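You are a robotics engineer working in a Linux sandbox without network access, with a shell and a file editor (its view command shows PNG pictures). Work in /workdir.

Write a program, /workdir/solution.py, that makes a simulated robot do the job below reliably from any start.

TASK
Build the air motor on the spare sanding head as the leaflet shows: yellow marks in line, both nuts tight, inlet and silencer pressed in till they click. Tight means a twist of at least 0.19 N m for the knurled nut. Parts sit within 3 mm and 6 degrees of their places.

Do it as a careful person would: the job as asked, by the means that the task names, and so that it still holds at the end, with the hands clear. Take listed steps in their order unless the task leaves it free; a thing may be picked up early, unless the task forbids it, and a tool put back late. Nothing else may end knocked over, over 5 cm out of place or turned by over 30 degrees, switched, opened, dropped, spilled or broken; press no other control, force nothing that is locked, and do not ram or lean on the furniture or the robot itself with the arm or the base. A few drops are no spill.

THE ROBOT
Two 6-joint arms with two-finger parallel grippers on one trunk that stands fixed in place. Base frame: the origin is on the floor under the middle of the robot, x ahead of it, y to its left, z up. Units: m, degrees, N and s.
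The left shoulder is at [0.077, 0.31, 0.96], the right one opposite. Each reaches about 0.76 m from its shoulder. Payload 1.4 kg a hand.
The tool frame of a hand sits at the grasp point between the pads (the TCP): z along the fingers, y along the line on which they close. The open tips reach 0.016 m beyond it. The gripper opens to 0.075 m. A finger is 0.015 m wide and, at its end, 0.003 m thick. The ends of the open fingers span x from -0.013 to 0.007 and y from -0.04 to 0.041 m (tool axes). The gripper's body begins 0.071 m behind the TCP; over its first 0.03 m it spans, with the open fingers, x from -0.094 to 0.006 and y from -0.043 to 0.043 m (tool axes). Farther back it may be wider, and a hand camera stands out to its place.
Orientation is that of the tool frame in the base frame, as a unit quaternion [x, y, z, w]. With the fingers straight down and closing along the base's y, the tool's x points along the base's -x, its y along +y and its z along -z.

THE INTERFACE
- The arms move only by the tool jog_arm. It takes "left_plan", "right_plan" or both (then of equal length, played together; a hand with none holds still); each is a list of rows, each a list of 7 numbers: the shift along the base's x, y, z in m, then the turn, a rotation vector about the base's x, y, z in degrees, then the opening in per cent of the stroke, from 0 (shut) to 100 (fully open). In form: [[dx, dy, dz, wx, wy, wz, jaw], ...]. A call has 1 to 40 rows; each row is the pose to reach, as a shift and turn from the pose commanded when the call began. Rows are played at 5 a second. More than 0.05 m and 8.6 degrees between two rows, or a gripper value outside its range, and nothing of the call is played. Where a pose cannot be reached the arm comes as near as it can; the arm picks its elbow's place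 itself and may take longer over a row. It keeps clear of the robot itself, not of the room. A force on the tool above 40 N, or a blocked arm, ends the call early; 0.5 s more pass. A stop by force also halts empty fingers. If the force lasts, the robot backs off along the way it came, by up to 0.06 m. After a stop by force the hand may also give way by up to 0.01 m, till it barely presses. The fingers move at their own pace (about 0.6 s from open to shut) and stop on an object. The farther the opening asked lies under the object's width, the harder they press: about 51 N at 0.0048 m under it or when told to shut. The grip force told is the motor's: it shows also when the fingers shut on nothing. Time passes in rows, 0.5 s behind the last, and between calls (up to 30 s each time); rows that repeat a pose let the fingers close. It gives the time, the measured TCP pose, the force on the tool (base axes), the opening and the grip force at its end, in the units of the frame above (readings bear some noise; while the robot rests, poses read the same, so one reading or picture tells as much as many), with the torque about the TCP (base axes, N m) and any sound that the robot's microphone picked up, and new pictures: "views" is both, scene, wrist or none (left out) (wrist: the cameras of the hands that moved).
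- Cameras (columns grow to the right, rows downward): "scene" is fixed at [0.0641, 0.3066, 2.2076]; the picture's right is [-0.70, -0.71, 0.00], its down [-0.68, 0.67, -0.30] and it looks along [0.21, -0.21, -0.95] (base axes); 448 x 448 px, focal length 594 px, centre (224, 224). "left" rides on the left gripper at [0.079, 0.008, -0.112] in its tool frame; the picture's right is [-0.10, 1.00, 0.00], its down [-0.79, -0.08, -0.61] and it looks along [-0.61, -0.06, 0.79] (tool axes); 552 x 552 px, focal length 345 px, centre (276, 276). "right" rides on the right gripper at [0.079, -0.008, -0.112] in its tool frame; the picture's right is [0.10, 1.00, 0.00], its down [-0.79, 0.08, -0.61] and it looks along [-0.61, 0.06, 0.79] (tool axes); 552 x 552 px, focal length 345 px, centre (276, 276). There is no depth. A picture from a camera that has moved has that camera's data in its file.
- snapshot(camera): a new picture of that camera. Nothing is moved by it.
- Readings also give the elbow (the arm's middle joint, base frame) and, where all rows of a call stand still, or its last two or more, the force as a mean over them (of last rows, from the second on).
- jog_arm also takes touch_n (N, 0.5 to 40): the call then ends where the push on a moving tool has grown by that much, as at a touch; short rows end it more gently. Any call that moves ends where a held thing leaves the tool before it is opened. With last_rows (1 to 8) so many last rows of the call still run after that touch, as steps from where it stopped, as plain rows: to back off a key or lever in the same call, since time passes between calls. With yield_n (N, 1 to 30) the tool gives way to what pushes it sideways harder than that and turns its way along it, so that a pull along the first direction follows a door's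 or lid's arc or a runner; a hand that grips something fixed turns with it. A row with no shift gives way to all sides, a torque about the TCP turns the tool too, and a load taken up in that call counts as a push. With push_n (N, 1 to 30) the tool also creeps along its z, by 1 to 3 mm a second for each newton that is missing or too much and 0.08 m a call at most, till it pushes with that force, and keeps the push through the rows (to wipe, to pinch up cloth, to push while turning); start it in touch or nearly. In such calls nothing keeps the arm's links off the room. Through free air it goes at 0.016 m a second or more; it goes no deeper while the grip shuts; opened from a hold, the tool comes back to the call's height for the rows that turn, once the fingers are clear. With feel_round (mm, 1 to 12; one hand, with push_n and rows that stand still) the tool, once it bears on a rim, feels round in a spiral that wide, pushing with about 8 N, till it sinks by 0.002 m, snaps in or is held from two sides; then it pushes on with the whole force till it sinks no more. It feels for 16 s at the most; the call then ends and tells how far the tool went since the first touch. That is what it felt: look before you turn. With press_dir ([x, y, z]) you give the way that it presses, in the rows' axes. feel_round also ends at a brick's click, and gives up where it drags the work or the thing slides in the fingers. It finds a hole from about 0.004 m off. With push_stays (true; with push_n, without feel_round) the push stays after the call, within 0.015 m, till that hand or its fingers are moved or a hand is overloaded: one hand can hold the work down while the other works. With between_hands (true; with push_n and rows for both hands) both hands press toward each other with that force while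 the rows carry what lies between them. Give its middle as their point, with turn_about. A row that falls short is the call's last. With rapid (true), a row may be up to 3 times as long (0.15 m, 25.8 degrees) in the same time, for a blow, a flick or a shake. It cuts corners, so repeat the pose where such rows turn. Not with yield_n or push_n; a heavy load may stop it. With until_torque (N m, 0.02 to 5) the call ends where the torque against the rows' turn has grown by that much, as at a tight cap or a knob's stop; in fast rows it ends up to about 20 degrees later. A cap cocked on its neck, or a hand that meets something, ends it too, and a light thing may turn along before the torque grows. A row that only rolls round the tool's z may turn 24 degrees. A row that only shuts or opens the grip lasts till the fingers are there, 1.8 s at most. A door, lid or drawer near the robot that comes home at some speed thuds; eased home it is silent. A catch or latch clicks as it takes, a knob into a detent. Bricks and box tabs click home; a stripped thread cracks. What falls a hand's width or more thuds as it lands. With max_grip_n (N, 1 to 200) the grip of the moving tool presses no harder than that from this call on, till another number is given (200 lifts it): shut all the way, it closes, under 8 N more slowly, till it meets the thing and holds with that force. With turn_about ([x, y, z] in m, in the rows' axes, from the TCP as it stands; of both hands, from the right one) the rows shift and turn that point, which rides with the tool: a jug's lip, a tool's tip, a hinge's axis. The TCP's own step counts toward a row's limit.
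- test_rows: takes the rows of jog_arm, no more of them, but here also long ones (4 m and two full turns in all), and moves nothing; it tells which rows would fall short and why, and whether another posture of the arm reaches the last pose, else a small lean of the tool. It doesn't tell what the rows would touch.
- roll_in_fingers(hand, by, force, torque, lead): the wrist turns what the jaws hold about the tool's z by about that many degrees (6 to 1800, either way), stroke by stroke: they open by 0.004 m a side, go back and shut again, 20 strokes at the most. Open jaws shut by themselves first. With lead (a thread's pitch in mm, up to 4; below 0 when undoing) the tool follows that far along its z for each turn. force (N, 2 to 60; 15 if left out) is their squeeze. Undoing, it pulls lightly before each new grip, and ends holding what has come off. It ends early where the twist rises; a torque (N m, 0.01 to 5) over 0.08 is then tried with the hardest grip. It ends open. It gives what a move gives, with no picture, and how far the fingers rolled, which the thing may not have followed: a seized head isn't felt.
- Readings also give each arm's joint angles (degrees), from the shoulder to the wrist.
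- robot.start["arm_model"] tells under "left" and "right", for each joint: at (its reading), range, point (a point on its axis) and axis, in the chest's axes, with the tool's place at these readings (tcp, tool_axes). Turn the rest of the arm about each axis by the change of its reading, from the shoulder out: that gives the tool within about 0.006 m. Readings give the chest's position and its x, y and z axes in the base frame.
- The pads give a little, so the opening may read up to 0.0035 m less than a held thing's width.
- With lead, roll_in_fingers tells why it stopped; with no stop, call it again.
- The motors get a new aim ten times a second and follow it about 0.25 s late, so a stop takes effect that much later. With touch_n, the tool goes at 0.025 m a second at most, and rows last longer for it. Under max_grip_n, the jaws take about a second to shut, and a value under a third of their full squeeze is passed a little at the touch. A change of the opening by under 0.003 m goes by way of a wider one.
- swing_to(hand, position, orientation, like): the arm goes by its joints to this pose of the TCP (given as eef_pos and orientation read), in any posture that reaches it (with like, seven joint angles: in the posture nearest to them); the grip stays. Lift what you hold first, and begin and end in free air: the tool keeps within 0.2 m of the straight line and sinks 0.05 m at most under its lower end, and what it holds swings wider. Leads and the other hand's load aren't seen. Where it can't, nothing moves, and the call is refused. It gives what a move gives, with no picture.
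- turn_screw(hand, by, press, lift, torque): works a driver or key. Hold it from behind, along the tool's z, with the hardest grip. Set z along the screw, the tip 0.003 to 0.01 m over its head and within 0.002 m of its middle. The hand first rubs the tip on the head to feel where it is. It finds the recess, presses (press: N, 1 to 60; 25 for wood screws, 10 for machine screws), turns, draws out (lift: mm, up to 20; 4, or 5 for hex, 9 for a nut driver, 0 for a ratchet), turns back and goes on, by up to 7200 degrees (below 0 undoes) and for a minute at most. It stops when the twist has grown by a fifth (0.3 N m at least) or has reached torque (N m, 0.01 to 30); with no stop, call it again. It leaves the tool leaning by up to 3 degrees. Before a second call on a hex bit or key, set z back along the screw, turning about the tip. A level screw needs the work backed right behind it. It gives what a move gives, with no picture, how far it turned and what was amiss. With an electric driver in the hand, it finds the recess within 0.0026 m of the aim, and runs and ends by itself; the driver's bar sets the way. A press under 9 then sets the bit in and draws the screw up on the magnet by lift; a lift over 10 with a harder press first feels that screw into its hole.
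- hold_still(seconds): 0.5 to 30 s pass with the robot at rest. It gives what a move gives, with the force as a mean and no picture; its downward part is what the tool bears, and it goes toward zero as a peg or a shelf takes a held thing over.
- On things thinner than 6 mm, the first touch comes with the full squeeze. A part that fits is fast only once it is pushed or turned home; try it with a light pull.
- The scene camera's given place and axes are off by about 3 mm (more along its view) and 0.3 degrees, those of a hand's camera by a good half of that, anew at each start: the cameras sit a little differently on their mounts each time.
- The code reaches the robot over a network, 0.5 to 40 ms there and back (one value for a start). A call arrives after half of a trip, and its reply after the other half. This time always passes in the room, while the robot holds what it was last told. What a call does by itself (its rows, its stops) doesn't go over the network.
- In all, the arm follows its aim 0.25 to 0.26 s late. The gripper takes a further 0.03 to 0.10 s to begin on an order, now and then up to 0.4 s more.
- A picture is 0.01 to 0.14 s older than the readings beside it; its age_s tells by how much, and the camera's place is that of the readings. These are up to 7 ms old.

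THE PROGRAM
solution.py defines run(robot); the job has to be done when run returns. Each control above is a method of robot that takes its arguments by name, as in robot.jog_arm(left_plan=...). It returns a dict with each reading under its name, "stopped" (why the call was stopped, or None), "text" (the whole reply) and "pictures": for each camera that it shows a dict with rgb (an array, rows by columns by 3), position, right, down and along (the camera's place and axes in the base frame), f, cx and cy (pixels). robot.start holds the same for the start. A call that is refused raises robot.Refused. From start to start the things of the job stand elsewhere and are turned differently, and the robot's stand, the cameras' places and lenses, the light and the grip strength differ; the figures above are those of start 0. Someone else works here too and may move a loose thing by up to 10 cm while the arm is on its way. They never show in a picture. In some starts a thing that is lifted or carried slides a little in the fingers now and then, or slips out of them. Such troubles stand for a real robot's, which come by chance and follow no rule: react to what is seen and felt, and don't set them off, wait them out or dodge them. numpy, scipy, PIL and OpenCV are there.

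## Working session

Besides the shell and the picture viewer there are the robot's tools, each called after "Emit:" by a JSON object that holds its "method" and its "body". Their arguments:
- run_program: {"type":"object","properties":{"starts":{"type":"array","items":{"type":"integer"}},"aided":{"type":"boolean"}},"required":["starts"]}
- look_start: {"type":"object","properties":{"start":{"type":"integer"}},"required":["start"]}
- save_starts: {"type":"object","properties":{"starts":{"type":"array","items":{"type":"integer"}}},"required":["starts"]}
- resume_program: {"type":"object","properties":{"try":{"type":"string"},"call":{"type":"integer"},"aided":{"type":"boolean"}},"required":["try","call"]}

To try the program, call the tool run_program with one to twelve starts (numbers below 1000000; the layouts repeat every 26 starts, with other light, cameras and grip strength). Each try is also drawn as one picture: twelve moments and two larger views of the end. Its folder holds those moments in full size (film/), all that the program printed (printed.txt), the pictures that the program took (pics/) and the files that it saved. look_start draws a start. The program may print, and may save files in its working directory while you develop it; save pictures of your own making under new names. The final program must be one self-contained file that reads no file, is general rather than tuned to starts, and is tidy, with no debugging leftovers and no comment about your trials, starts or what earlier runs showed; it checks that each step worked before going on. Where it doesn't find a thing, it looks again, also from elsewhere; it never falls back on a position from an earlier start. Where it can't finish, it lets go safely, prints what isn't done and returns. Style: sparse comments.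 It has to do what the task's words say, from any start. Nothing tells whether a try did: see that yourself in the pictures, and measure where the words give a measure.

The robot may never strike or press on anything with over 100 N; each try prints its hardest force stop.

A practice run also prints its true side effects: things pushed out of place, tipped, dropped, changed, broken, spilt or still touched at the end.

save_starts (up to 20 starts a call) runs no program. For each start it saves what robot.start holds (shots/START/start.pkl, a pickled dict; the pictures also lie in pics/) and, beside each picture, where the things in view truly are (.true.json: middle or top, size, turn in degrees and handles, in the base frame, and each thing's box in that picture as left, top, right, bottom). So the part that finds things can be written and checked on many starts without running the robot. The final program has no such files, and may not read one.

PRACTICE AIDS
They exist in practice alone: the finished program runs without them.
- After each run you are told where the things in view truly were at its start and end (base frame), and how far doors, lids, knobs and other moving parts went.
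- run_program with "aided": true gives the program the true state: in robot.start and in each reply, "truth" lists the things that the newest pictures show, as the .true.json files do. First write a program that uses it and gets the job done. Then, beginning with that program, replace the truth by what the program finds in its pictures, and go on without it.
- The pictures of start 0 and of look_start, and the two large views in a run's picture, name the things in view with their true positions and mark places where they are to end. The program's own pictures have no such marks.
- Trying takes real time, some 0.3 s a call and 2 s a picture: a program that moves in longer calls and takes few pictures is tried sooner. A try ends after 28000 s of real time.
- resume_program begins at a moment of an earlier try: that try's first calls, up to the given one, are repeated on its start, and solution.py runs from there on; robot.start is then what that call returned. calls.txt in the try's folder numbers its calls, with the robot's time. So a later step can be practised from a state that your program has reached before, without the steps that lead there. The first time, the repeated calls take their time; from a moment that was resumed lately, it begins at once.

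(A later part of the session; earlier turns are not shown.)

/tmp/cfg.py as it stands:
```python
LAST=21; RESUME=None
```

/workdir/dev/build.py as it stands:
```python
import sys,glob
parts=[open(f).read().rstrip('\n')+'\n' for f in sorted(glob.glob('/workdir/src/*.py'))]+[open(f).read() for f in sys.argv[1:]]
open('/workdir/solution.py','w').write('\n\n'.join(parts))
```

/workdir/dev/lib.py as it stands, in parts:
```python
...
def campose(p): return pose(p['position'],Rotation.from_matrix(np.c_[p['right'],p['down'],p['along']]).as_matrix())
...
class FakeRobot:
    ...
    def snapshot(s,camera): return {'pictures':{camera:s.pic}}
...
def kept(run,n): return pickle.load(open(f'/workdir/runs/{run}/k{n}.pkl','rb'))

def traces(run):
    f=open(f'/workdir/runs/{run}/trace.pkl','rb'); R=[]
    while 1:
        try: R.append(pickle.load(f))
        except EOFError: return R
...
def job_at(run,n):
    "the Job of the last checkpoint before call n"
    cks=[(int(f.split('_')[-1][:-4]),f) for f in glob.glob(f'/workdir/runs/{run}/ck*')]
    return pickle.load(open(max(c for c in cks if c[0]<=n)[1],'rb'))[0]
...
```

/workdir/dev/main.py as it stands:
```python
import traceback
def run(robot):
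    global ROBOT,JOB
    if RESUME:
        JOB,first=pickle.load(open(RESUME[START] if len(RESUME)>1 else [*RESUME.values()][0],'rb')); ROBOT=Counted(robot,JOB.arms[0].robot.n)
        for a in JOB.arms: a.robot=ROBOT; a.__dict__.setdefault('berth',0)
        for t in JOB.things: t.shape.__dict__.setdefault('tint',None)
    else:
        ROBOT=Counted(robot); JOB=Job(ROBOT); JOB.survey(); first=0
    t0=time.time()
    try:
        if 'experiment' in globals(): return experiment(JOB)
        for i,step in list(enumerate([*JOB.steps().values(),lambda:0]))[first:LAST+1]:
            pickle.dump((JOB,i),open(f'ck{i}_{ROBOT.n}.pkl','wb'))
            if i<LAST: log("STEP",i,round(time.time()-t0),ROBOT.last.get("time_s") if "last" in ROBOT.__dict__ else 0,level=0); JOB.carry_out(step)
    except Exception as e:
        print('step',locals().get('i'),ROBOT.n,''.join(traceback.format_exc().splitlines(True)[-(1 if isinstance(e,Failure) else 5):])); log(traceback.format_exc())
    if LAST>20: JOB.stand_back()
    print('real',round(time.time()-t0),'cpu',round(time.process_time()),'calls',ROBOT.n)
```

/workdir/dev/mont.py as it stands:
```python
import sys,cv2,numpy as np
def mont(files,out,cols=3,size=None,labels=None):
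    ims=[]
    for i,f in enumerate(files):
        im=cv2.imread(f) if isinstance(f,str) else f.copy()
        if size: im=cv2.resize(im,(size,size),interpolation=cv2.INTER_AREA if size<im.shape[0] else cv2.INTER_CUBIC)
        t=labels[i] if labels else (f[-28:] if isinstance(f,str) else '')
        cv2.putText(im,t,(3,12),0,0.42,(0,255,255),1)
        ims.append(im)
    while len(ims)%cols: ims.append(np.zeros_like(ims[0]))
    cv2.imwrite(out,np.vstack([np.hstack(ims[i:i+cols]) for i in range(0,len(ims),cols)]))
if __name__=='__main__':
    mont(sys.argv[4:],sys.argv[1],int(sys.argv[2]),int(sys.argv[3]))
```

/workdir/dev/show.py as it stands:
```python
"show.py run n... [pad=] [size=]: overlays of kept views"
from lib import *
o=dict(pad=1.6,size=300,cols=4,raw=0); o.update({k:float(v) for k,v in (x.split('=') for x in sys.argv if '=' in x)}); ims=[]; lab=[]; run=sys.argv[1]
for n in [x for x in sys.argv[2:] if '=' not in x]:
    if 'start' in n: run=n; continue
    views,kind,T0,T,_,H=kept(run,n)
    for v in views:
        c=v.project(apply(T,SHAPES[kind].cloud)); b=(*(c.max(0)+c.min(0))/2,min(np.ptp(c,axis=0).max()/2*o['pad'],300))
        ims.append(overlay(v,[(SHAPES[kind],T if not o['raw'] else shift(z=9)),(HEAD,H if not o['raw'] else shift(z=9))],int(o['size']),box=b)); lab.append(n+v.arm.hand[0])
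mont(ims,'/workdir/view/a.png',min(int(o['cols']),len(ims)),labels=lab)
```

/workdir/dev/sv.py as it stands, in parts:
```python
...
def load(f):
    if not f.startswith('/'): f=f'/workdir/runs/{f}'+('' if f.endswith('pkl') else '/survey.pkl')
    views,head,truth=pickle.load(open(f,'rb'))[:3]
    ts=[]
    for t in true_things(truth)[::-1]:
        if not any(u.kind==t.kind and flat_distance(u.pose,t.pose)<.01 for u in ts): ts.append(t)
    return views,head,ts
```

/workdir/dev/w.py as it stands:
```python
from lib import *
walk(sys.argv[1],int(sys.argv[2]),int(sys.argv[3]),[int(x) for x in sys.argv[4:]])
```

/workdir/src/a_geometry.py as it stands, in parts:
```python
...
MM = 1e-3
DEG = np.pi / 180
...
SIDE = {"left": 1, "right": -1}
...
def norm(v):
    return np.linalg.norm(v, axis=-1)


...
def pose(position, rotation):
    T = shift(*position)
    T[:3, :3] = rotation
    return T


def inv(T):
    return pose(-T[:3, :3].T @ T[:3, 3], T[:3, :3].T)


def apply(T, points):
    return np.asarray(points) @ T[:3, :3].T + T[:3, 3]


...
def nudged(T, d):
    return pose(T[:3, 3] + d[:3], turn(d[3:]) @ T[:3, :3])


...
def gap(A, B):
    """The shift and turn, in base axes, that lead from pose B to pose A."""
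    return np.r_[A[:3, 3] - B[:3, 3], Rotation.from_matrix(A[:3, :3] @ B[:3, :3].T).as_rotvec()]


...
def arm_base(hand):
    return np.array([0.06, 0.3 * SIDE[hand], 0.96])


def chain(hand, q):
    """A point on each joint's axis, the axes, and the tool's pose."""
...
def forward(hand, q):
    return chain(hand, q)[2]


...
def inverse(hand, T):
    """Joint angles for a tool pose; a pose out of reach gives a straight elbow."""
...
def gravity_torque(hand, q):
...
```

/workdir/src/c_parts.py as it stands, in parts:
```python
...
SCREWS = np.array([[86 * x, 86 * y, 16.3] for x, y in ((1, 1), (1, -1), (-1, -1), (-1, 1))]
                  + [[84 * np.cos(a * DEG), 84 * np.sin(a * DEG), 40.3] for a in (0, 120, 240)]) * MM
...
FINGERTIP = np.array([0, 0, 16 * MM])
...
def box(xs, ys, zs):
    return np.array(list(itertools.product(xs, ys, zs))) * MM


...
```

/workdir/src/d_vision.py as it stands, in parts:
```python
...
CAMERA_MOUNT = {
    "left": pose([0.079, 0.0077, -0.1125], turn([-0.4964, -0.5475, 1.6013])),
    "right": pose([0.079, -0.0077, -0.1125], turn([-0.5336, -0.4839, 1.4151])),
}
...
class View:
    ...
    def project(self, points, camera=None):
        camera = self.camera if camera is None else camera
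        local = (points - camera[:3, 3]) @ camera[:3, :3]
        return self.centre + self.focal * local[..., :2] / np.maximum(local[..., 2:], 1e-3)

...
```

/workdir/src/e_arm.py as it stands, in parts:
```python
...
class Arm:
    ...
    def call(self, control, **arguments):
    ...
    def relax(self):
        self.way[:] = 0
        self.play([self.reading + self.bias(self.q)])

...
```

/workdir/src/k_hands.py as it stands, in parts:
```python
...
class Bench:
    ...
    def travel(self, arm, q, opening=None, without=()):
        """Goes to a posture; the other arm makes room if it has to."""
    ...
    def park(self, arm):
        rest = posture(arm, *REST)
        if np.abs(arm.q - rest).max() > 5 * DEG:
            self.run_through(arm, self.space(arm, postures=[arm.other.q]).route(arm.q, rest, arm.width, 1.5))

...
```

```bash
cd /workdir/dev; python3 w.py 037_start106 886 890 887 890; cat > t.py <<'E'
from lib import *
for r in traces('037_start106'):
    if r['n'] in (887,976,1064,1102): print(r['n'],(r['c'][-1]/DEG).round(1),(r['r']/DEG).round(1),r['w'],r['reply']['text'][-300:].split('\n')[-2:])
ims=[cv2.imread(f'/workdir/runs/037_start106/pics/{n}_right.png')[::-1,::-1].copy() for n in (888,977,1065)]
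mont(ims,'/workdir/view/a.png',3)
E
python3 t.py
```

```text
887 r follow 9 [127.8 -46.9  43.3] [16 76 34 29  9  9] [ 8.   1.9 -0.8] 33.4 
     [  3.9 -35.8 183.8] [21 31 84 26  8  6]
     [ 38.1 -33.7 161.8] [19 40 74 28  9  7]
     [ 68.6 -33.2 138.9] [18 49 64 29  9  8]
     [ 94.9 -35.1 112.3] [18 57 54 30  9  8]
     [116.2 -39.4  82.6] [17 66 44 32 10  9]
     [128.  -43.7  60.5] [16 72 37 33 10  9]
     [132.3 -45.9  50.8] [16 75 34 33 10  9]
     [132.3 -45.9  50.8] [16 75 34 33 10  9]
     [137.9 -44.7  69.4] [16 73 35 32  9  8]
889 l follow 16 [-244.5  362.4  244.6] [  2 -11 109  73   0  -2] [ 0.7 -1.3 -0.2] 74.7 
890 r follow 8 [132.8 -44.6 100.9] [16 72 29 35 10 10] [ 8.   1.2 -0.8] 33.4 
     [137.5 -44.3  74.8] [16 73 34 34  9  8]
     [138.4 -46.9  90.7] [15 72 33 36 10 10]
     [137.9 -47.  100.8] [15 71 31 38 10 10]
     [137.8 -46.9 101.5] [15 68 39 32 10  9]
     [136.9 -47.1 120.5] [15 67 35 36 10  9]
     [136.3 -47.3 130.6] [15 67 33 38 10  9]
     [132.7 -48.6 117.1] [15 69 31 41 10  9]
     [132.7 -48.6 117.1] [15 69 31 41 10  9]
887 [15.7 72.6 35.4 32.2  9.4  7.9] [15.8 74.9 34.6 33.9  9.3  8.3] [ 8.    1.9  -0.8   0.05  0.08  0.02] ['chest position: [-0.0, 0.0001, 0.96]', 'chest axes: [[1.0, 0.0, 0.0], [0.0, 1.0, 0.0], [0.0, 0.0, 1.0]]']
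976 [16.4 72.3 36.  31.9  9.4  7.9] [16.3 73.  33.1 33.1  9.2  8.1] [ 4.3   0.8   0.6   0.02  0.03 -0.02] ['chest position: [-0.0, 0.0001, 0.96]', 'chest axes: [[1.0, 0.0, 0.0], [0.0, 1.0, 0.0], [0.0, 0.0, 1.0]]']
1064 [16.4 72.6 35.4 32.2  9.4  7.9] [16.4 72.7 34.9 31.8  9.2  8.1] [ 4.3   0.6   0.7  -0.02 -0.03  0.04] ['chest position: [-0.0, 0.0001, 0.96]', 'chest axes: [[1.0, 0.0, 0.0], [0.0, 1.0, 0.0], [0.0, 0.0, 1.0]]']
1102 [16.3 72.6 35.3 32.2  9.4  7.9] [16.1 73.  33.4 32.7  9.5  8.4] [ 4.    1.3   1.   -0.02  0.    0.02] ['chest position: [-0.0, 0.0001, 0.96]', 'chest axes: [[1.0, 0.0, 0.0], [0.0, 1.0, 0.0], [0.0, 0.0, 1.0]]'][ WARN:0@0.321] global loadsave.cpp:275 findDecoder imread_('/workdir/runs/037_start106/pics/888_right.png'): can't open/read file: check file path/integrity
Traceback (most recent call last):
  File "/workdir/dev/t.py", line 4, in <module>
    ims=[cv2.imread(f'/workdir/runs/037_start106/pics/{n}_right.png')[::-1,::-1].copy() for n in (888,977,1065)]
         ~~~~~~~~~~~~~~~~~~~~~~~~~~~~~~~~~~~~~~~~~~~~~~~~~~~~~~~~~~~~^^^^^^^^^^^
TypeError: 'NoneType' object is not subscriptable
```

View /workdir/view/a.png

```text
The path /workdir/view/a.png does not exist. Please provide a valid path.
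```

```bash
cd /workdir/dev; ls ../runs/037_start106/pics | grep -E "^(88|97|106)[0-9]_" | head -20; cat ../runs/037_start106/pics/967_left.json; echo; sed -n 886,892p ../runs/037_start106/calls.txt | cut -c1-200
```

```text
1060_right.json
1060_right.png
1062_right.json
1062_right.png
1064_right.json
1064_right.png
1066_right.json
1066_right.png
1068_right.json
1068_right.png
970_right.json
970_right.png
972_right.json
972_right.png
974_right.json
974_right.png
976_right.json
976_right.png
978_right.json
978_right.png
{"position": [0.1779, 0.1009, 1.0859], "right": [0.2621, 0.9647, -0.0231], "down": [0.7871, -0.1998, 0.5837], "along": [0.5585, -0.1711, -0.8117], "f": 345.1, "cx": 276.0, "cy": 276.0, "age_s": 0.044}
886 1668.9 s snapshot
887 1672.5 s jog_arm
888 1672.5 s snapshot
889 1676.3 s jog_arm
890 1678.5 s jog_arm
891 1682.4 s jog_arm
892 1684.0 s jog_arm
```

```bash
cd /workdir/dev; cat > osc.py <<'E'
from lib import *
rows=[]
for d in sorted(glob.glob('/workdir/runs/03[57]_start*')):
    run=d.split('/')[-1]; R=traces(run); ns=np.array([r['n'] for r in R]); calls={int(l.split()[0]):l.split() for l in open(d+'/calls.txt') if l[0].isdigit()}
    base={}
    for f in glob.glob(d+'/pics/*.json'):
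        nm=os.path.basename(f)[:-5].split('_')
        if nm[1] not in SIDE: continue
        n=int(nm[0]); h=nm[1]; p=json.load(open(f)); 
        rows.append((run,n,h,campose(p)))
    print(run,sorted(r[1] for r in rows if r[0]==run)[:8],sorted(r[1] for r in rows if r[0]==run)[-3:],len([r for r in rows if r[0]==run]),[n for n in calls if calls[n][3]=='snapshot'][:8],len([n for n in calls if calls[n][3]=='snapshot']))
    break
E
python3 osc.py
```

```text
035_start42 [0, 0, 4, 6, 9, 11, 13, 16] [769, 771, 773] 330 [4, 6, 8, 10, 12, 14, 16, 18] 328
```

```bash
cd /workdir/dev; cat > osc.py <<'E'
from lib import *
rows=[]
for d in sorted(glob.glob('/workdir/runs/03[57]_start*')):
    run=d.split('/')[-1]; R={r['n']:r for r in traces(run)}; calls={int(l.split()[0]):l.split() for l in open(d+'/calls.txt') if l[0].isdigit()}
    snaps=[n for n in calls if calls[n][3]=='snapshot']
    fs=sorted((int(os.path.basename(f).split('_')[0]),f) for f in glob.glob(d+'/pics/*.json') if not os.path.basename(f).startswith('000'))
    if len(fs)!=len(snaps): print(run,len(fs),len(snaps))
    for n,(_,f) in zip(snaps,fs):
        h='left' if 'left' in f else 'right'; p=json.load(open(f)); r=R.get(n-1) or R.get(n-2)
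        if not r or r['h']!=h: continue
        T=forward(h,r['r'])@CAMERA_MOUNT[h]
        rows.append([*(r['r']/DEG),*(gap(campose(p),T)/U),p['age_s'],int(run[:3]),int(run.split('start')[1]),n])
A=np.array(rows); pickle.dump(A,open('osc.pkl','wb'))
for lo in range(25,75,5):
    m=(A[:,2]>=lo)&(A[:,2]<lo+5)
    if m.any(): print(lo,m.sum(),'pos',np.percentile(norm(A[m,6:9]),[50,90,100]).round(1),'ang',np.percentile(norm(A[m,9:12]),[50,90,100]).round(2))
m=A[:,2]<45
print(A[m][np.argsort(-norm(A[m,6:9]))][:14].round(1)[:,[1,2,3,6,7,8,10,12,13,14,15]])
E
python3 osc.py
```

```text
30 25 pos [1.2 1.5 2.3] ang [0.09 0.18 0.55]
35 37 pos [1.1 1.6 2.6] ang [0.07 0.14 0.73]
40 56 pos [1.2 1.6 2. ] ang [0.1  0.2  0.47]
45 91 pos [1.2 1.5 1.8] ang [0.07 0.14 0.37]
50 399 pos [1.1 1.5 2.8] ang [0.09 0.17 0.67]
55 570 pos [1.2 1.5 1.9] ang [0.09 0.17 0.31]
60 622 pos [1.1 1.5 1.9] ang [0.09 0.17 0.3 ]
65 756 pos [1.1 1.5 1.8] ang [0.09 0.18 0.31]
70 834 pos [1.1 1.5 1.9] ang [0.09 0.17 0.35]
[[ 62.9  39.1  72.    0.3  -0.2  -2.6   0.7   0.   37.  106.  510. ]
 [ 66.   31.3  80.9  -1.1  -0.6  -1.9   0.4   0.   35.   80.  471. ]
 [ 56.   44.6  57.6  -0.5  -1.7   1.   -0.    0.1  35.   48.  129. ]
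 [ 63.9  35.2  78.2  -0.4  -0.7   1.8  -0.3   0.   35.   80.  155. ]
 [ 54.8  44.6  57.   -0.4  -1.4   0.9  -0.    0.1  35.   48.  279. ]
 [ 53.7  43.7  65.5  -1.7   0.1   0.4   0.2   0.1  37.  107.  465. ]
 [ 54.7  43.1  59.1  -0.2  -1.2  -1.2   0.4   0.   35.   56.  571. ]
 [ 60.4  36.1  70.5   1.   -1.1   0.8   0.    0.   37.   90.  246. ]
 [ 66.3  44.   43.2  -1.4   0.7   0.6  -0.    0.1  35.   66.  329. ]
 [ 64.8  34.8  77.2   0.5  -0.3  -1.5   0.5   0.   37.  106.  520. ]
 [ 56.2  41.3  59.7  -0.3  -1.1   1.1   0.    0.1  35.   48.  515. ]
 [ 75.8  36.2  24.6  -0.4  -1.4   0.6   0.    0.   37.   87.  371. ]
 [ 56.6  38.6  68.5   0.6  -1.2   0.8   0.    0.1  37.   90.  269. ]
 [ 77.   43.6  10.8  -0.3  -1.3   0.8   0.    0.   35.   73.  468. ]]
```

```bash
cd /workdir/dev; cat > t.py <<'E'
from lib import *
for r in traces('037_start106'):
    if r['n'] in (887,889,890,976,978,979,1064,1066,1102,1104,1140,1142,1178,1180): print(r['n'],r['h'],r['reply']['right_joint angles'],r['reply']['right_force'])
A=[]
for d in sorted(glob.glob('/workdir/runs/03[57]_start*')):
    R=traces(d.split('/')[-1])
    for a,b in zip(R,R[1:]):
        k=a['h']+'_joint angles'
        if a['h']!=b['h'] or b['by']=='grip':
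            ja,jb=np.array(a['reply'][k]),np.array(b['reply'][k]); A.append([ja[1],ja[3],ja[4],np.abs(ja-jb)[[0,1,3]].max(),norm((forward(a['h'],a['r'])[:3,3]-arm_base(a['h']))[:2]),norm((forward(a['h'],a['r'])[:3,3]-chain(a['h'],a['r'])[0][1])),a['h']!=b['h']])
A=np.array(A); m=A[:,5]>.54; print(A[m][np.argsort(A[m,5])].round(3))
E
python3 t.py
```

```text
887 right [15.8, 74.9, 0.0, 34.6, 33.9, 80.7, -8.3] [8.0, 1.9, -0.8]
889 left [15.7, 74.5, 0.0, 35.0, 33.0, 80.7, -8.3] [7.6, 1.3, -1.4]
890 right [15.6, 71.5, 0.0, 29.6, 40.2, 80.4, -8.9] [8.0, 1.2, -0.8]
976 right [16.3, 73.0, 0.0, 33.1, 33.1, 80.8, -8.1] [4.3, 0.8, 0.6]
978 right [16.2, 68.7, 0.0, 32.9, 35.8, 80.5, -8.5] [1.5, -0.2, -1.1]
979 right [-2.6, -2.6, 0.0, 103.2, 76.7, 89.6, -1.4] [-1.1, 0.1, -1.9]
1064 right [16.4, 72.7, 0.0, 34.9, 31.8, 80.8, -8.1] [4.3, 0.6, 0.7]
1066 right [16.3, 64.7, 0.0, 39.1, 32.4, 80.5, -8.5] [-3.0, -0.4, -0.8]
1102 right [16.1, 73.0, 0.0, 33.4, 32.7, 80.5, -8.4] [4.0, 1.3, 1.0]
1104 right [15.9, 68.2, 0.0, 34.4, 34.6, 80.1, -8.8] [2.0, 0.6, -1.0]
1140 right [16.3, 73.5, 0.0, 33.3, 32.9, 80.8, -8.1] [4.0, 2.1, 0.0]
1142 right [16.3, 67.3, 0.0, 36.0, 34.5, 80.6, -8.2] [-0.1, 0.2, -1.5]
1178 right [16.2, 72.2, 0.0, 33.7, 32.4, 80.8, -8.1] [3.6, 0.7, 0.4]
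1180 right [16.1, 68.0, 0.0, 33.2, 34.9, 80.5, -8.4] [2.0, 0.7, 0.1]
[[ 52.9    64.     39.    ...   0.548   0.54    0.   ]
 [ 52.5    64.8    37.8   ...   0.547   0.54    0.   ]
 [ 46.2   100.1    -8.2   ...   0.526   0.54    0.   ]
 ...
 [ 79.     32.5    26.3   ...   0.658   0.666   0.   ]
 [ 70.4    54.6    10.2   ...   0.675   0.678   1.   ]
 [ 67.8    76.5   -31.1   ...   0.683   0.682   1.   ]]
```

```bash
cd /workdir/dev; python3 show.py 037_start106 888 977 1065 1103 1141 1179 size=430 pad=9 cols=3
```

```text
(no output)
```

View /workdir/view/a.png

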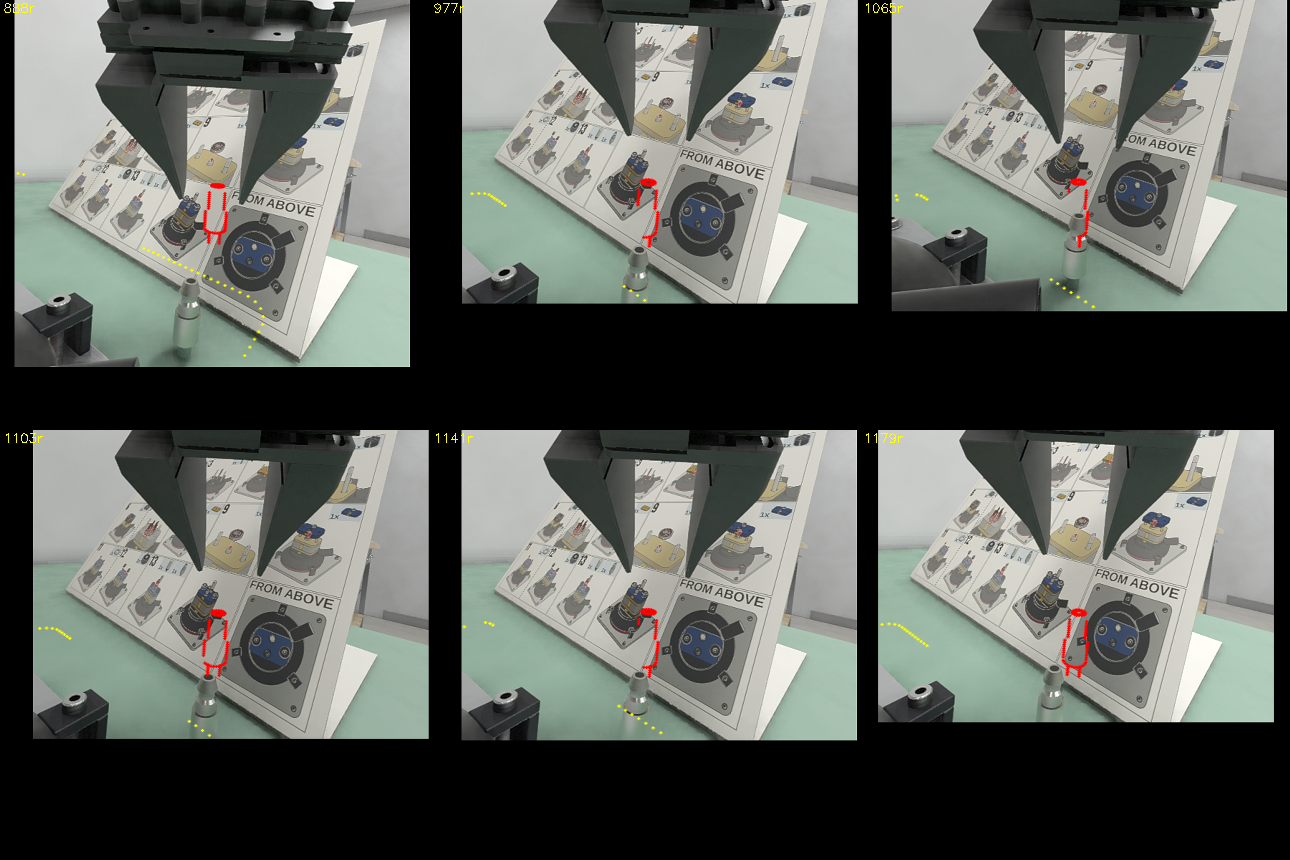

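```bash
cd /workdir/dev; cat > t.py <<'E'
from lib import *
run='037_start106'; J=job_at(run,888); a=J.arms[1]
print((a.offset/DEG).round(1),(a.flex/DEG).round(2),a.errors.round(1),J.head[:3,3], [t.pose[:3,3] for t in J.things if t.kind=='leaflet'])
L=[t for t in J.things if t.kind=='leaflet'][0]
ims=[]
for n in (888,1065):
    v=kept(run,n)[0][0]; print(v.camera[:3,3].round(3),v.camera[:3,2].round(2),(v.motor/DEG).round(1),gravity_torque('right',v.motor).round(1))
    im=cv2.resize(v.rgb[...,::-1],None,fx=1.25,fy=1.25); ims.append(im)
mont(ims,'/workdir/view/a.png',2)
print(apply(L.pose,box((0,),(-210,210),(0,))),apply(J.head,SCREWS))
E
python3 t.py; grep -E "^[0-2] (48|49|50|51|52)[0-9] +(relocate|FETCH|DETOUR|land)" ../runs/037_start106/log.txt | cut -c1-120 | head -20
```

```text
[-0.1  0.3 -1.  -5.3  0.1  0.7] [0.   0.05 0.11 0.27 1.11 0.  ] [-0.1  0.7 -1.7 -1.7  0.1  0.2  0.   0.7 -0.3 -1.  -0.8  0.  -0.9  0.1 -0.9 -1.2 -0.2  0.8 -0.3 -1.5  0.4  0.2 -0.2] [ 0.53689477 -0.05209334  0.74      ] [array([0.7349643 , 0.05783491, 0.743     ])]
[ 0.539 -0.178  0.826] [ 0.83  0.52 -0.18] [15.8 75.  34.6 34.   9.3  8.4] [ 0.  12.6  5.4  0.8 -0.1  0. ]
[ 0.548 -0.169  0.845] [ 0.84  0.53 -0.11] [16.3 72.7 34.9 31.8  9.2  8.1] [ 0.  12.6  5.5  0.9 -0.1  0. ]
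[[ 0.71008096 -0.15068564  0.743     ]
 [ 0.75984764  0.26635546  0.743     ]] [[ 0.62316858  0.03363197  0.7563    ]
 [ 0.62262008 -0.13836715  0.7563    ]
 [ 0.45062096 -0.13781866  0.7563    ]
 [ 0.45116945  0.03418047  0.7563    ]
 [ 0.62089434 -0.05236121  0.7803    ]
 [ 0.49512696  0.02078636  0.7803    ]
 [ 0.494663   -0.12470517  0.7803    ]]
0 480 DETOUR cover [0.619 -0.226 0.74] [0.37 -0.22] 0 right 0.85
2 482   relocate cover [1.8 0.7 -0.4 0. -0.1 -0.3] 0.76 238
2 483    land [-0.04 -0.25 0.51 -0.1 -0.2 0.14] [-1.6 -1.4 -0.4] q3 76
2 484   relocate cover [0.4 0.2 -0.1 0. 0.1 -0.2] 0.74 223
2 485    land [0.09 -0.38 0.77 -0.24 -0.34 0.2] [-1.2 0.3 -0.1] q3 76
2 486   relocate cover [0.1 0.6 -0.1 -0. -0.1 0.] 0.72 222
2 494   relocate cover [-1.9 0.6 0. 0. 0.1 0.] 0.8 240
0 495 FETCH cover [0.371 -0.219 0.74] right 0.69 pitch -35
2 497   relocate cover [1.4 -3. 0.4 -0. 0.3 0.1] 0.87 193
2 498    land [-0.03 -0.22 0.33 -0.02 -0. -0.5] [-0.6 0.1 0.7] q3 69
2 499   relocate cover [-0.2 0.1 -0.7 -0.1 0.2 -0.2] 0.8 200
2 504    land [0.07 -0.23 0.35 -0.17 0.6 0.4] [-1.4 1.8 1.9] q3 38
2 507    land [0.18 0.79 -1.27 1.01 0.26 -0.03] [-0.5 0.9 -2.2] q3 34
2 511    land [0.31 0.21 -0.41 0.1 -0.48 0.2] [0.9 0.1 -0.8] q3 41
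0 520 FETCH washer [0.458 -0.388 0.756] right 1.13 pitch 40
2 522   relocate washer [-0.2 0. -0. -0. -0.1 0.] 0.96 48
2 523    land [-0.09 0.11 -0.2 0.47 -0.03 0.1] [-1. -0.7 -0.9] q3 124
2 524   relocate washer [0.9 -0.8 0.1 0.1 0.5 -0.] 0.95 48
```

View /workdir/view/a.png

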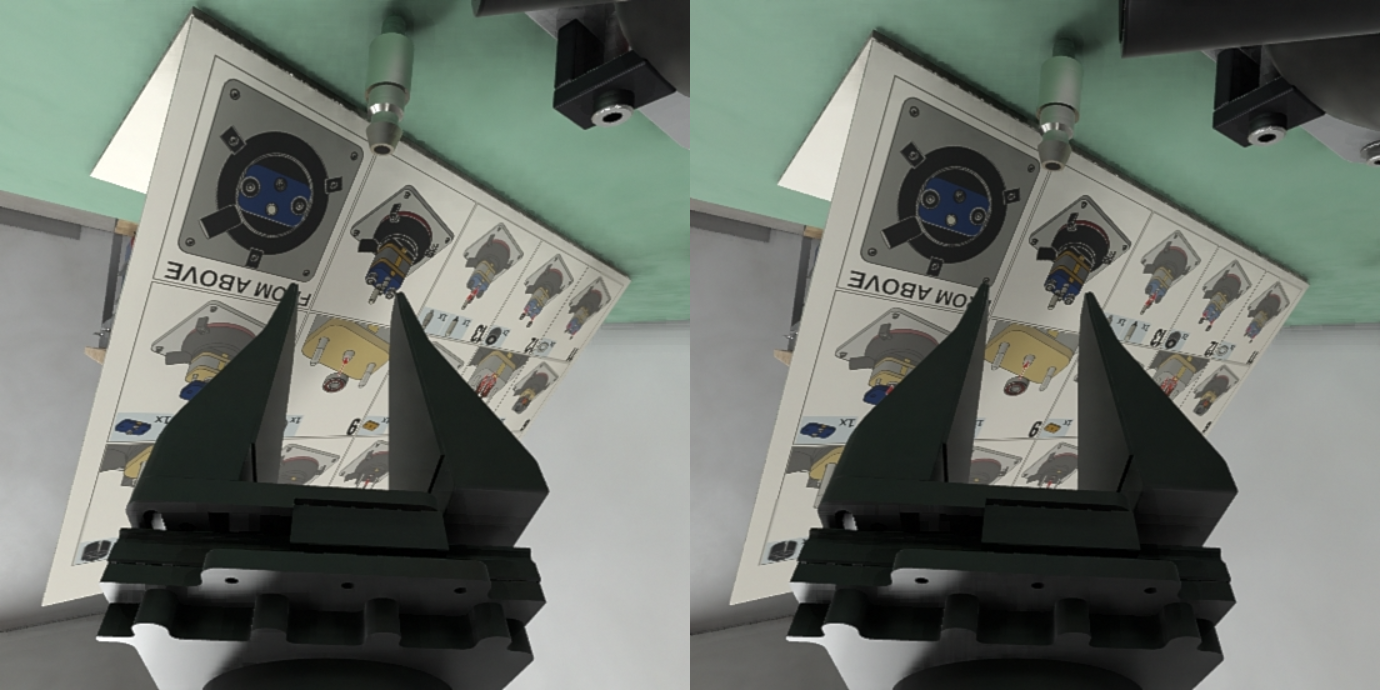

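```bash
cd /workdir/dev; cat > t.py <<'E'
from lib import *
from scipy.optimize import least_squares
run='037_start106'
P=np.array([[.710,-.151,.743],[.760,.266,.743],[.621,-.052,.780],[.673,-.094,.784],[.673,-.094,.74]])
for n,px in ((888,[[195,8],[631,277],[612,117],[382,148],[393,22]]),(1065,[[186,31],[617,256],[578,135],[363,165],[373,45]])):
    v=kept(run,n)[0][0]; px=np.array(px)/1.25
    s=least_squares(lambda x:(v.project(P,nudged(v.camera,x*U))-px).ravel(),np.zeros(6)); C=nudged(v.camera,s.x*U)
    print(n,s.x.round(1),np.abs(s.fun).max().round(1),'q believed',(v.arm.inverse(v.tool)/DEG).round(1),'true',(v.arm.inverse(C@inv(v.mount))/DEG).round(1),apply(C@inv(v.mount),FINGERTIP).round(3),apply(v.tool,FINGERTIP).round(3))
for r in traces(run):
    if r['n'] in (887,976,1064): print(r['reply']['text'][:1500] if r['n']==887 else '',r['reply']['right_eef_pos'],forward('right',r['r'])[:3,3])
E
python3 t.py
```

```text
888 [18.2  5.2 32.2  1.5 -7.3  0.2] 1.4 q believed [15.7 75.9 34.2 29.   9.3  9.1] true [15.8 72.  34.8 24.9  9.   9.5] [ 0.687 -0.093  0.834] [ 0.665 -0.099  0.783]
1065 [-2.9 -9.4  3.9  3.5 -4.8  0.2] 3.9 q believed [16.3 73.6 34.6 26.7  9.2  8.9] true [15.  63.7 53.5 12.  11.7  8.3] [ 0.675 -0.097  0.832] [ 0.676 -0.09   0.813]
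time_s: 1672.5
left_eef_pos: [0.5234, 0.0947, 0.9556]
left_orientation: [0.618, 0.725, -0.169, 0.252]
left_force: [0.3, -0.2, 0.1]
left_ft_torque: [0.0, -0.04, 0.0]
left_width: 0.0747
left_finger_force: 0.1
left_joint angles: [18.5, 39.4, 0.0, 59.6, 59.3, 61.5, -56.7]
left_elbow: [0.2373, 0.2397, 1.1647]
right_eef_pos: [0.6638, -0.1082, 0.7856]
right_orientation: [-0.223, 0.92, 0.098, 0.307]
right_force: [8.0, 1.9, -0.8]
right_ft_torque: [0.05, 0.08, 0.02]
right_width: 0.0334
right_finger_force: 0.0
right_joint angles: [15.8, 74.9, 0.0, 34.6, 33.9, 80.7, -8.3]
right_elbow: [0.3263, -0.2241, 1.0282]
right joints allow a turn about the tool's z of: [130.0, -110.0]
chest position: [-0.0, 0.0001, 0.96]
chest axes: [[1.0, 0.0, 0.0], [0.0, 1.0, 0.0], [0.0, 0.0, 1.0]] [0.6638, -0.1082, 0.7856] [ 0.66386176 -0.10816372  0.78557167]
 [0.6759, -0.099, 0.8172] [ 0.67593885 -0.09897304  0.81718932]
 [0.6742, -0.0985, 0.8116] [ 0.67423694 -0.09846765  0.8115861 ]
```

```bash
cd /workdir/dev; cat mk.py; cat ../src/h_survey.py | head -60; cat exp_w.py
```

```text
"mk.py [last step] [run-folder step] [extra.py]: builds a development solution.py"
import sys,glob,subprocess
a=[x for x in sys.argv[1:] if not x.endswith('.py')]; last=int(a[0]) if a else 99; res=None
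if len(a)>1: res={int(r.split('start')[1]):glob.glob(f'/workdir/runs/{r}/ck{k}_*.pkl')[0] for r,k in zip(a[1::2],a[2::2])}; print(*res.values())
open('/tmp/cfg.py','w').write(f'LAST={last}; RESUME={res!r}\n')
subprocess.run(['python3','/workdir/dev/build.py','/workdir/dev/harness.py','/tmp/cfg.py','/workdir/dev/main.py']+[x for x in sys.argv[1:] if x.endswith('.py')])
# ---------------------------------------------------------------- looking round

# Tool poses of the left hand high over the table: x, y, z, yaw and pitch. The right hand mirrors them.
LOOKOUTS = [(0.25, 0.33, 0.97, 0, -8), (0.34, 0.33, 1.0, 0, 8), (0.44, 0.33, 1.01, 0, 20), (0.56, 0.34, 1.0, 0, 35),
            (0.50, 0.12, 1.03, -20, 33), (0.42, 0.11, 1.02, -20, 14), (0.34, 0.10, 1.0, -15, 5), (0.25, 0.09, 0.97, -10, -6)]
LOOKOUT_CHANGES = [(0, 0, 0, 0, 0), (0.02, 0.09, 0, 22, 3), (0.04, -0.03, 0, -22, 4)]
REST = (0.29, 0.31, 1.0, 0, 10)


def tool_turn(yaw, pitch):
    return rot_z(yaw) @ rot_y(-pitch) @ DOWN


def posture(arm, x, y, z, yaw, pitch):
    """The joint angles for such a pose, drawn back as far as keeps the elbow bent."""
    side = SIDE[arm.hand]
    postures = (arm.inverse(shift(x - back, y * side, z) @ tool_turn(yaw * side * DEG, pitch * DEG)) for back in np.arange(0, 0.3, 5 * MM))
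    return np.clip(next(q for q in postures if q[2] > STEADY_ELBOW), arm.low - DEG, arm.high + DEG)


def head_lookouts(arm, head, count):
    """Postures, as unlike as possible, from which the camera sees the whole head from a safe height."""
    found = []
    for yaw, pitch, roll, distance in itertools.product(range(-120, 121, 20), range(-20, 61, 10), (-15, 0, 15), (0.25, 0.33)):
        R = tool_turn(yaw * DEG, pitch * DEG) @ rot_x(roll * DEG)
        T = shift(*(head[:3, 3] + 0.04 * UP - apply(R, arm.mount[:3, 3] + distance * np.array([-0.3, 0, 0.95])))) @ R
        q, body = arm.inverse(T), apply(T, [[0, 0, 0], [0.11, 0, -0.12], [-0.09, 0, -0.1]]) - head[:3, 3]
        if (arm.margin(q) > 2 * DEG and q[2] > STEADY_ELBOW and body[:, 2].min() > 0.19 and body[:, 0].max() < 0.1
                and (SIDE[arm.hand] * (body[:, 1] + head[1, 3])).min() > -0.12):
            found.append(q)
    chosen = [arm.q]
    while found and len(chosen) <= count:
        chosen.append(max(found, key=lambda q: min(norm((q - c) * [3, 2, 2, 1.5, 1.5, 0.7]) for c in chosen)))
    return sorted(chosen[1:], key=lambda q: q[5])


def glide(arm, q, floor=0.93):
    """Goes to a posture through the free air above everything on the table."""
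    path = arm.joint_path(arm.q, q)
    for step in path[:-1]:
        step[1] -= max(floor - arm.forward(step)[2, 3], 0) / 0.3
    arm.follow(path)


def sight_head(arm, view, head):
    view.camera, view.mount = arm.camera_at(view.motor), arm.mount
    fit = (follow_head(view, head) if arm.sightings else None) or recognise_head(view, head)
    if fit:
        arm.sightings.append((view.motor, inv(view.camera) @ fit.pose, fit.covariance))
    return fit


def look_round(arm, variant=0):
    """Pictures one half of the table; each variant does so from other places."""
    views, arm.opening = [], 2 * MM
    for lookout in LOOKOUTS:
        glide(arm, posture(arm, *np.add(lookout, LOOKOUT_CHANGES[variant % len(LOOKOUT_CHANGES)])))
        views.append(arm.view())
    return views

def experiment(J):
    for i in (13,14):
        log("STEP",i,level=0)
        try: list(J.steps().values())[i]()
        except Failure as e: log('TROUBLE',e,level=-1); J.recover()
        J.arms[0].view(); J.arms[1].view()
```

```bash
cd /workdir/dev; cat > exp_o.py <<'E'

def experiment(J):
    a=J.arms[1]; out=[]
    def burst(tag):
        rows=[]
        for k in range(9):
            p=a.robot.snapshot(camera='right')['pictures']['right']; rows.append((p['position'],p['along'],p.get('age_s'),p['rgb'][::2,::2].copy())); time.sleep(.03)
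        out.append((tag,a.reading,a.command,rows)); pickle.dump(out,open('osc.pkl','wb'))
    for c in ([16,75.5,34.4,28.2,9.4,8.9],[0,55,35,70,0,0],[0,60,45,30,0,0],[0,60,39,30,0,0],[0,55,30,40,0,0]):
        q=np.array(c)*DEG; J.travel(a,q,.033); burst('ease')
        a.call(a.robot.hold_still,seconds=2); burst('held')
        a.relax(); burst('relax')
        J.park(a)
E
python3 mk.py 21 exp_o.py
```

```text
(no output)
```

Emit:
{"method": "run_program", "body": {"starts": [106], "aided": true}}

```text
start 106: the program ran to its end; ended at 171 s after 223 calls; force stops 0; side effects: none; picture: runs/038_start106/film.png
truly, at the start (base frame, m): ball bearing middle [0.385, -0.176, 0.744], turned -49.0 degrees; ball bearing middle [0.419, -0.261, 0.744], turned 32.0 degrees; motor shaft middle [0.641, 0.231, 0.781], turned -84.0 degrees; end plate middle [0.451, 0.127, 0.745], turned 11.0 degrees; end plate middle [0.387, 0.003, 0.745], turned 102.0 degrees; rotor middle [0.554, 0.447, 0.755], turned 9.0 degrees; motor cylinder middle [0.443, 0.34, 0.755], turned 71.0 degrees; vane middle [0.533, 0.269, 0.761], turned -84.0 degrees; vane middle [0.565, 0.272, 0.761], turned -84.0 degrees; vane middle [0.597, 0.276, 0.761], turned -84.0 degrees; vane middle [0.629, 0.279, 0.761], turned -84.0 degrees; vane middle [0.661, 0.282, 0.761], turned -84.0 degrees; motor cover middle [0.622, -0.226, 0.754], turned 16.0 degrees; washer middle [0.486, -0.352, 0.757], turned -124.0 degrees; washer middle [0.461, -0.388, 0.757], turned -124.0 degrees; knurled nut middle [0.377, -0.324, 0.749], turned -121.0 degrees
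truly, at the end (base frame, m): ball bearing middle [0.385, -0.176, 0.744], turned -49.0 degrees; ball bearing middle [0.419, -0.261, 0.744], turned 32.0 degrees; motor shaft middle [0.641, 0.231, 0.781], turned -84.0 degrees; end plate middle [0.451, 0.127, 0.745], turned 11.0 degrees; end plate middle [0.387, 0.003, 0.745], turned 102.0 degrees; motor cylinder middle [0.443, 0.34, 0.755], turned 71.0 degrees; vane middle [0.661, 0.282, 0.761], turned -84.0 degrees; motor cover middle [0.622, -0.226, 0.754], turned 16.0 degrees; washer middle [0.486, -0.352, 0.757], turned -124.0 degrees; washer middle [0.461, -0.388, 0.757], turned -124.0 degrees; knurled nut middle [0.377, -0.324, 0.749], turned -121.0 degrees; knurled nut middle [0.508, -0.225, 0.749], turned -101.0 degrees; air inlet middle [0.675, -0.093, 0.762], turned 104.0 degrees; silencer middle [0.559, -0.366, 0.764], turned -68.0 degrees; parts board middle [0.53, -0.408, 0.75], turned -124.0 degrees; vane block middle [0.599, 0.254, 0.754], turned -84.0 degrees
```

```bash
cd /workdir/dev; cat > t.py <<'E'
from lib import *
for tag,r,c,rows in pickle.load(open('/workdir/runs/038_start106/osc.pkl','rb')):
    g=[np.float32(x[3][:110].mean(2)) for x in rows]; w=cv2.createHanningWindow(g[0].shape[::-1],cv2.CV_32F)
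    print(tag,(r/DEG).round(1)[1:4],(c/DEG).round(1)[1:4],'z',np.round([(x[0][2]-rows[0][0][2])/MM for x in rows]).astype(int),'px',np.round([2*cv2.phaseCorrelate(g[0].copy(),x.copy(),w)[0][1] for x in g]).astype(int),'age',[x[2] for x in rows][:4])
E
python3 t.py
```

```text
ease [73.6 33.8 32.9] [74.3 34.5 33.3] z [ 0  0 -1 -1 -1 -1 -1 -1 -1] px [ 0  9 20 25 36 39 42 53 76] age [0.051, 0.044, 0.028, 0.045]
held [73.6 34.5 32.9] [74.3 34.5 33.3] z [0 0 0 0 0 0 0 0 0] px [0 0 0 0 0 0 0 0 0] age [0.031, 0.048, 0.041, 0.048]
relax [74.5 32.6 33.7] [73.3 34.3 32.8] z [0 0 0 0 0 0 0 0 0] px [0 0 0 0 0 0 0 0 0] age [0.039, 0.046, 0.039, 0.046]
ease [54.9 34.6 75.7] [54.  35.1 75.3] z [0 1 2 2 3 3 3 3 3] px [ 0  0  0  0  1  2  7  9 12] age [0.053, 0.037, 0.031, 0.037]
held [54.6 34.8 75.4] [54.  35.1 75.3] z [0 0 0 0 0 0 0 0 0] px [0 0 0 0 0 0 0 0 0] age [0.023, 0.04, 0.024, 0.051]
relax [54.8 34.4 75.6] [54.3 34.7 75.3] z [0 0 0 0 0 0 0 0 0] px [0 0 0 0 0 0 0 0 0] age [0.051, 0.034, 0.051, 0.035]
ease [59.2 44.  35. ] [58.9 45.1 35.1] z [0 0 0 0 0 0 0 0 0] px [0 0 0 0 0 0 0 0 0] age [0.045, 0.051, 0.045, 0.052]
held [59.2 44.  35. ] [58.9 45.1 35.1] z [0 0 0 0 0 0 0 0 0] px [0 0 0 0 0 0 0 0 0] age [0.038, 0.045, 0.038, 0.055]
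relax [59.4 43.7 35.1] [58.9 43.9 34.9] z [0 0 0 0 0 0 0 0 0] px [0 0 0 0 0 0 0 0 0] age [0.045, 0.029, 0.035, 0.029]
ease [59.1 37.9 35.1] [58.9 39.  35. ] z [0 0 0 0 0 0 0 0 0] px [0 1 1 1 1 1 1 1 1] age [0.029, 0.056, 0.03, 0.046]
held [59.1 37.9 35.2] [58.9 39.  35. ] z [0 0 0 0 0 0 0 0 0] px [0 0 0 0 0 0 0 0 0] age [0.043, 0.049, 0.033, 0.05]
relax [59.8 36.6 35.8] [58.8 37.7 35.1] z [0 0 0 0 0 0 0 0 0] px [0 0 0 0 0 0 0 0 0] age [0.04, 0.033, 0.05, 0.034]
ease [54.2 31.7 44.1] [53.9 30.1 45. ] z [0 2 3 4 6 6 7 7 7] px [0 0 0 0 0 0 0 3 4] age [0.047, 0.041, 0.048, 0.031]
held [54.2 30.7 44.2] [53.9 30.1 45. ] z [0 0 0 0 0 0 0 0 0] px [0 0 0 0 0 0 0 0 0] age [0.051, 0.034, 0.041, 0.025]
relax [54.2 30.3 44.3] [53.8 30.6 44.1] z [ 0 -2 -3 -4 -4 -4 -4 -4 -4] px [0 1 2 2 2 2 2 2 2] age [0.025, 0.041, 0.035, 0.052]
```

```bash
cd /workdir/dev; cat > t.py <<'E'
from lib import *
O=pickle.load(open('/workdir/runs/038_start106/osc.pkl','rb'))
for x in O[0][3]+O[1][3][:1]: print(x[:3])
mont([x[3][...,::-1].copy() for x in O[0][3][::2]+O[1][3][:1]+O[2][3][:1]+O[3][3][::2]+O[4][3][:1]+O[5][3][:1]],'/workdir/view/a.png',7)
E
python3 t.py; sed -n 68,72p ../runs/038_start106/calls.txt;  sed -n 78,81p ../runs/038_start106/calls.txt; python3 w.py 038_start106 69 69 69 2>&1 | tail -2
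```

```text
(array([ 0.5614, -0.1713,  0.841 ]), array([ 0.8236,  0.5307, -0.2002]), 0.051)
(array([ 0.5609, -0.1714,  0.8408]), array([ 0.8232,  0.5304, -0.2022]), 0.044)
(array([ 0.5606, -0.1715,  0.8404]), array([ 0.823 ,  0.5303, -0.2037]), 0.028)
(array([ 0.5605, -0.1716,  0.84  ]), array([ 0.8227,  0.5303, -0.2047]), 0.045)
(array([ 0.5604, -0.1717,  0.8399]), array([ 0.8226,  0.5302, -0.2051]), 0.028)
(array([ 0.5604, -0.1717,  0.8399]), array([ 0.8226,  0.5302, -0.2052]), 0.045)
(array([ 0.5604, -0.1717,  0.8399]), array([ 0.8226,  0.5302, -0.205 ]), 0.029)
(array([ 0.5605, -0.1716,  0.84  ]), array([ 0.8227,  0.5303, -0.2047]), 0.045)
(array([ 0.5605, -0.1716,  0.8401]), array([ 0.8228,  0.5303, -0.2045]), 0.029)
(array([ 0.5589, -0.172 ,  0.8381]), array([ 0.8208,  0.5302, -0.2125]), 0.031)
68 81.0 s jog_arm
69 114.9 s jog_arm
70 114.9 s snapshot
71 114.9 s snapshot
72 115.0 s snapshot
78 115.3 s snapshot
79 117.8 s hold_still
80 117.8 s snapshot
81 117.9 s snapshot
                            ~~~^^^^^^^^^^^^^^^^^^^^^^^^^^^
ValueError: max() iterable argument is empty
```

View /workdir/view/a.png

```text
The path /workdir/view/a.png does not exist. Please provide a valid path.
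```

```bash
cd /workdir/dev; python3 t.py >/dev/null
```

```text
(no output)
```

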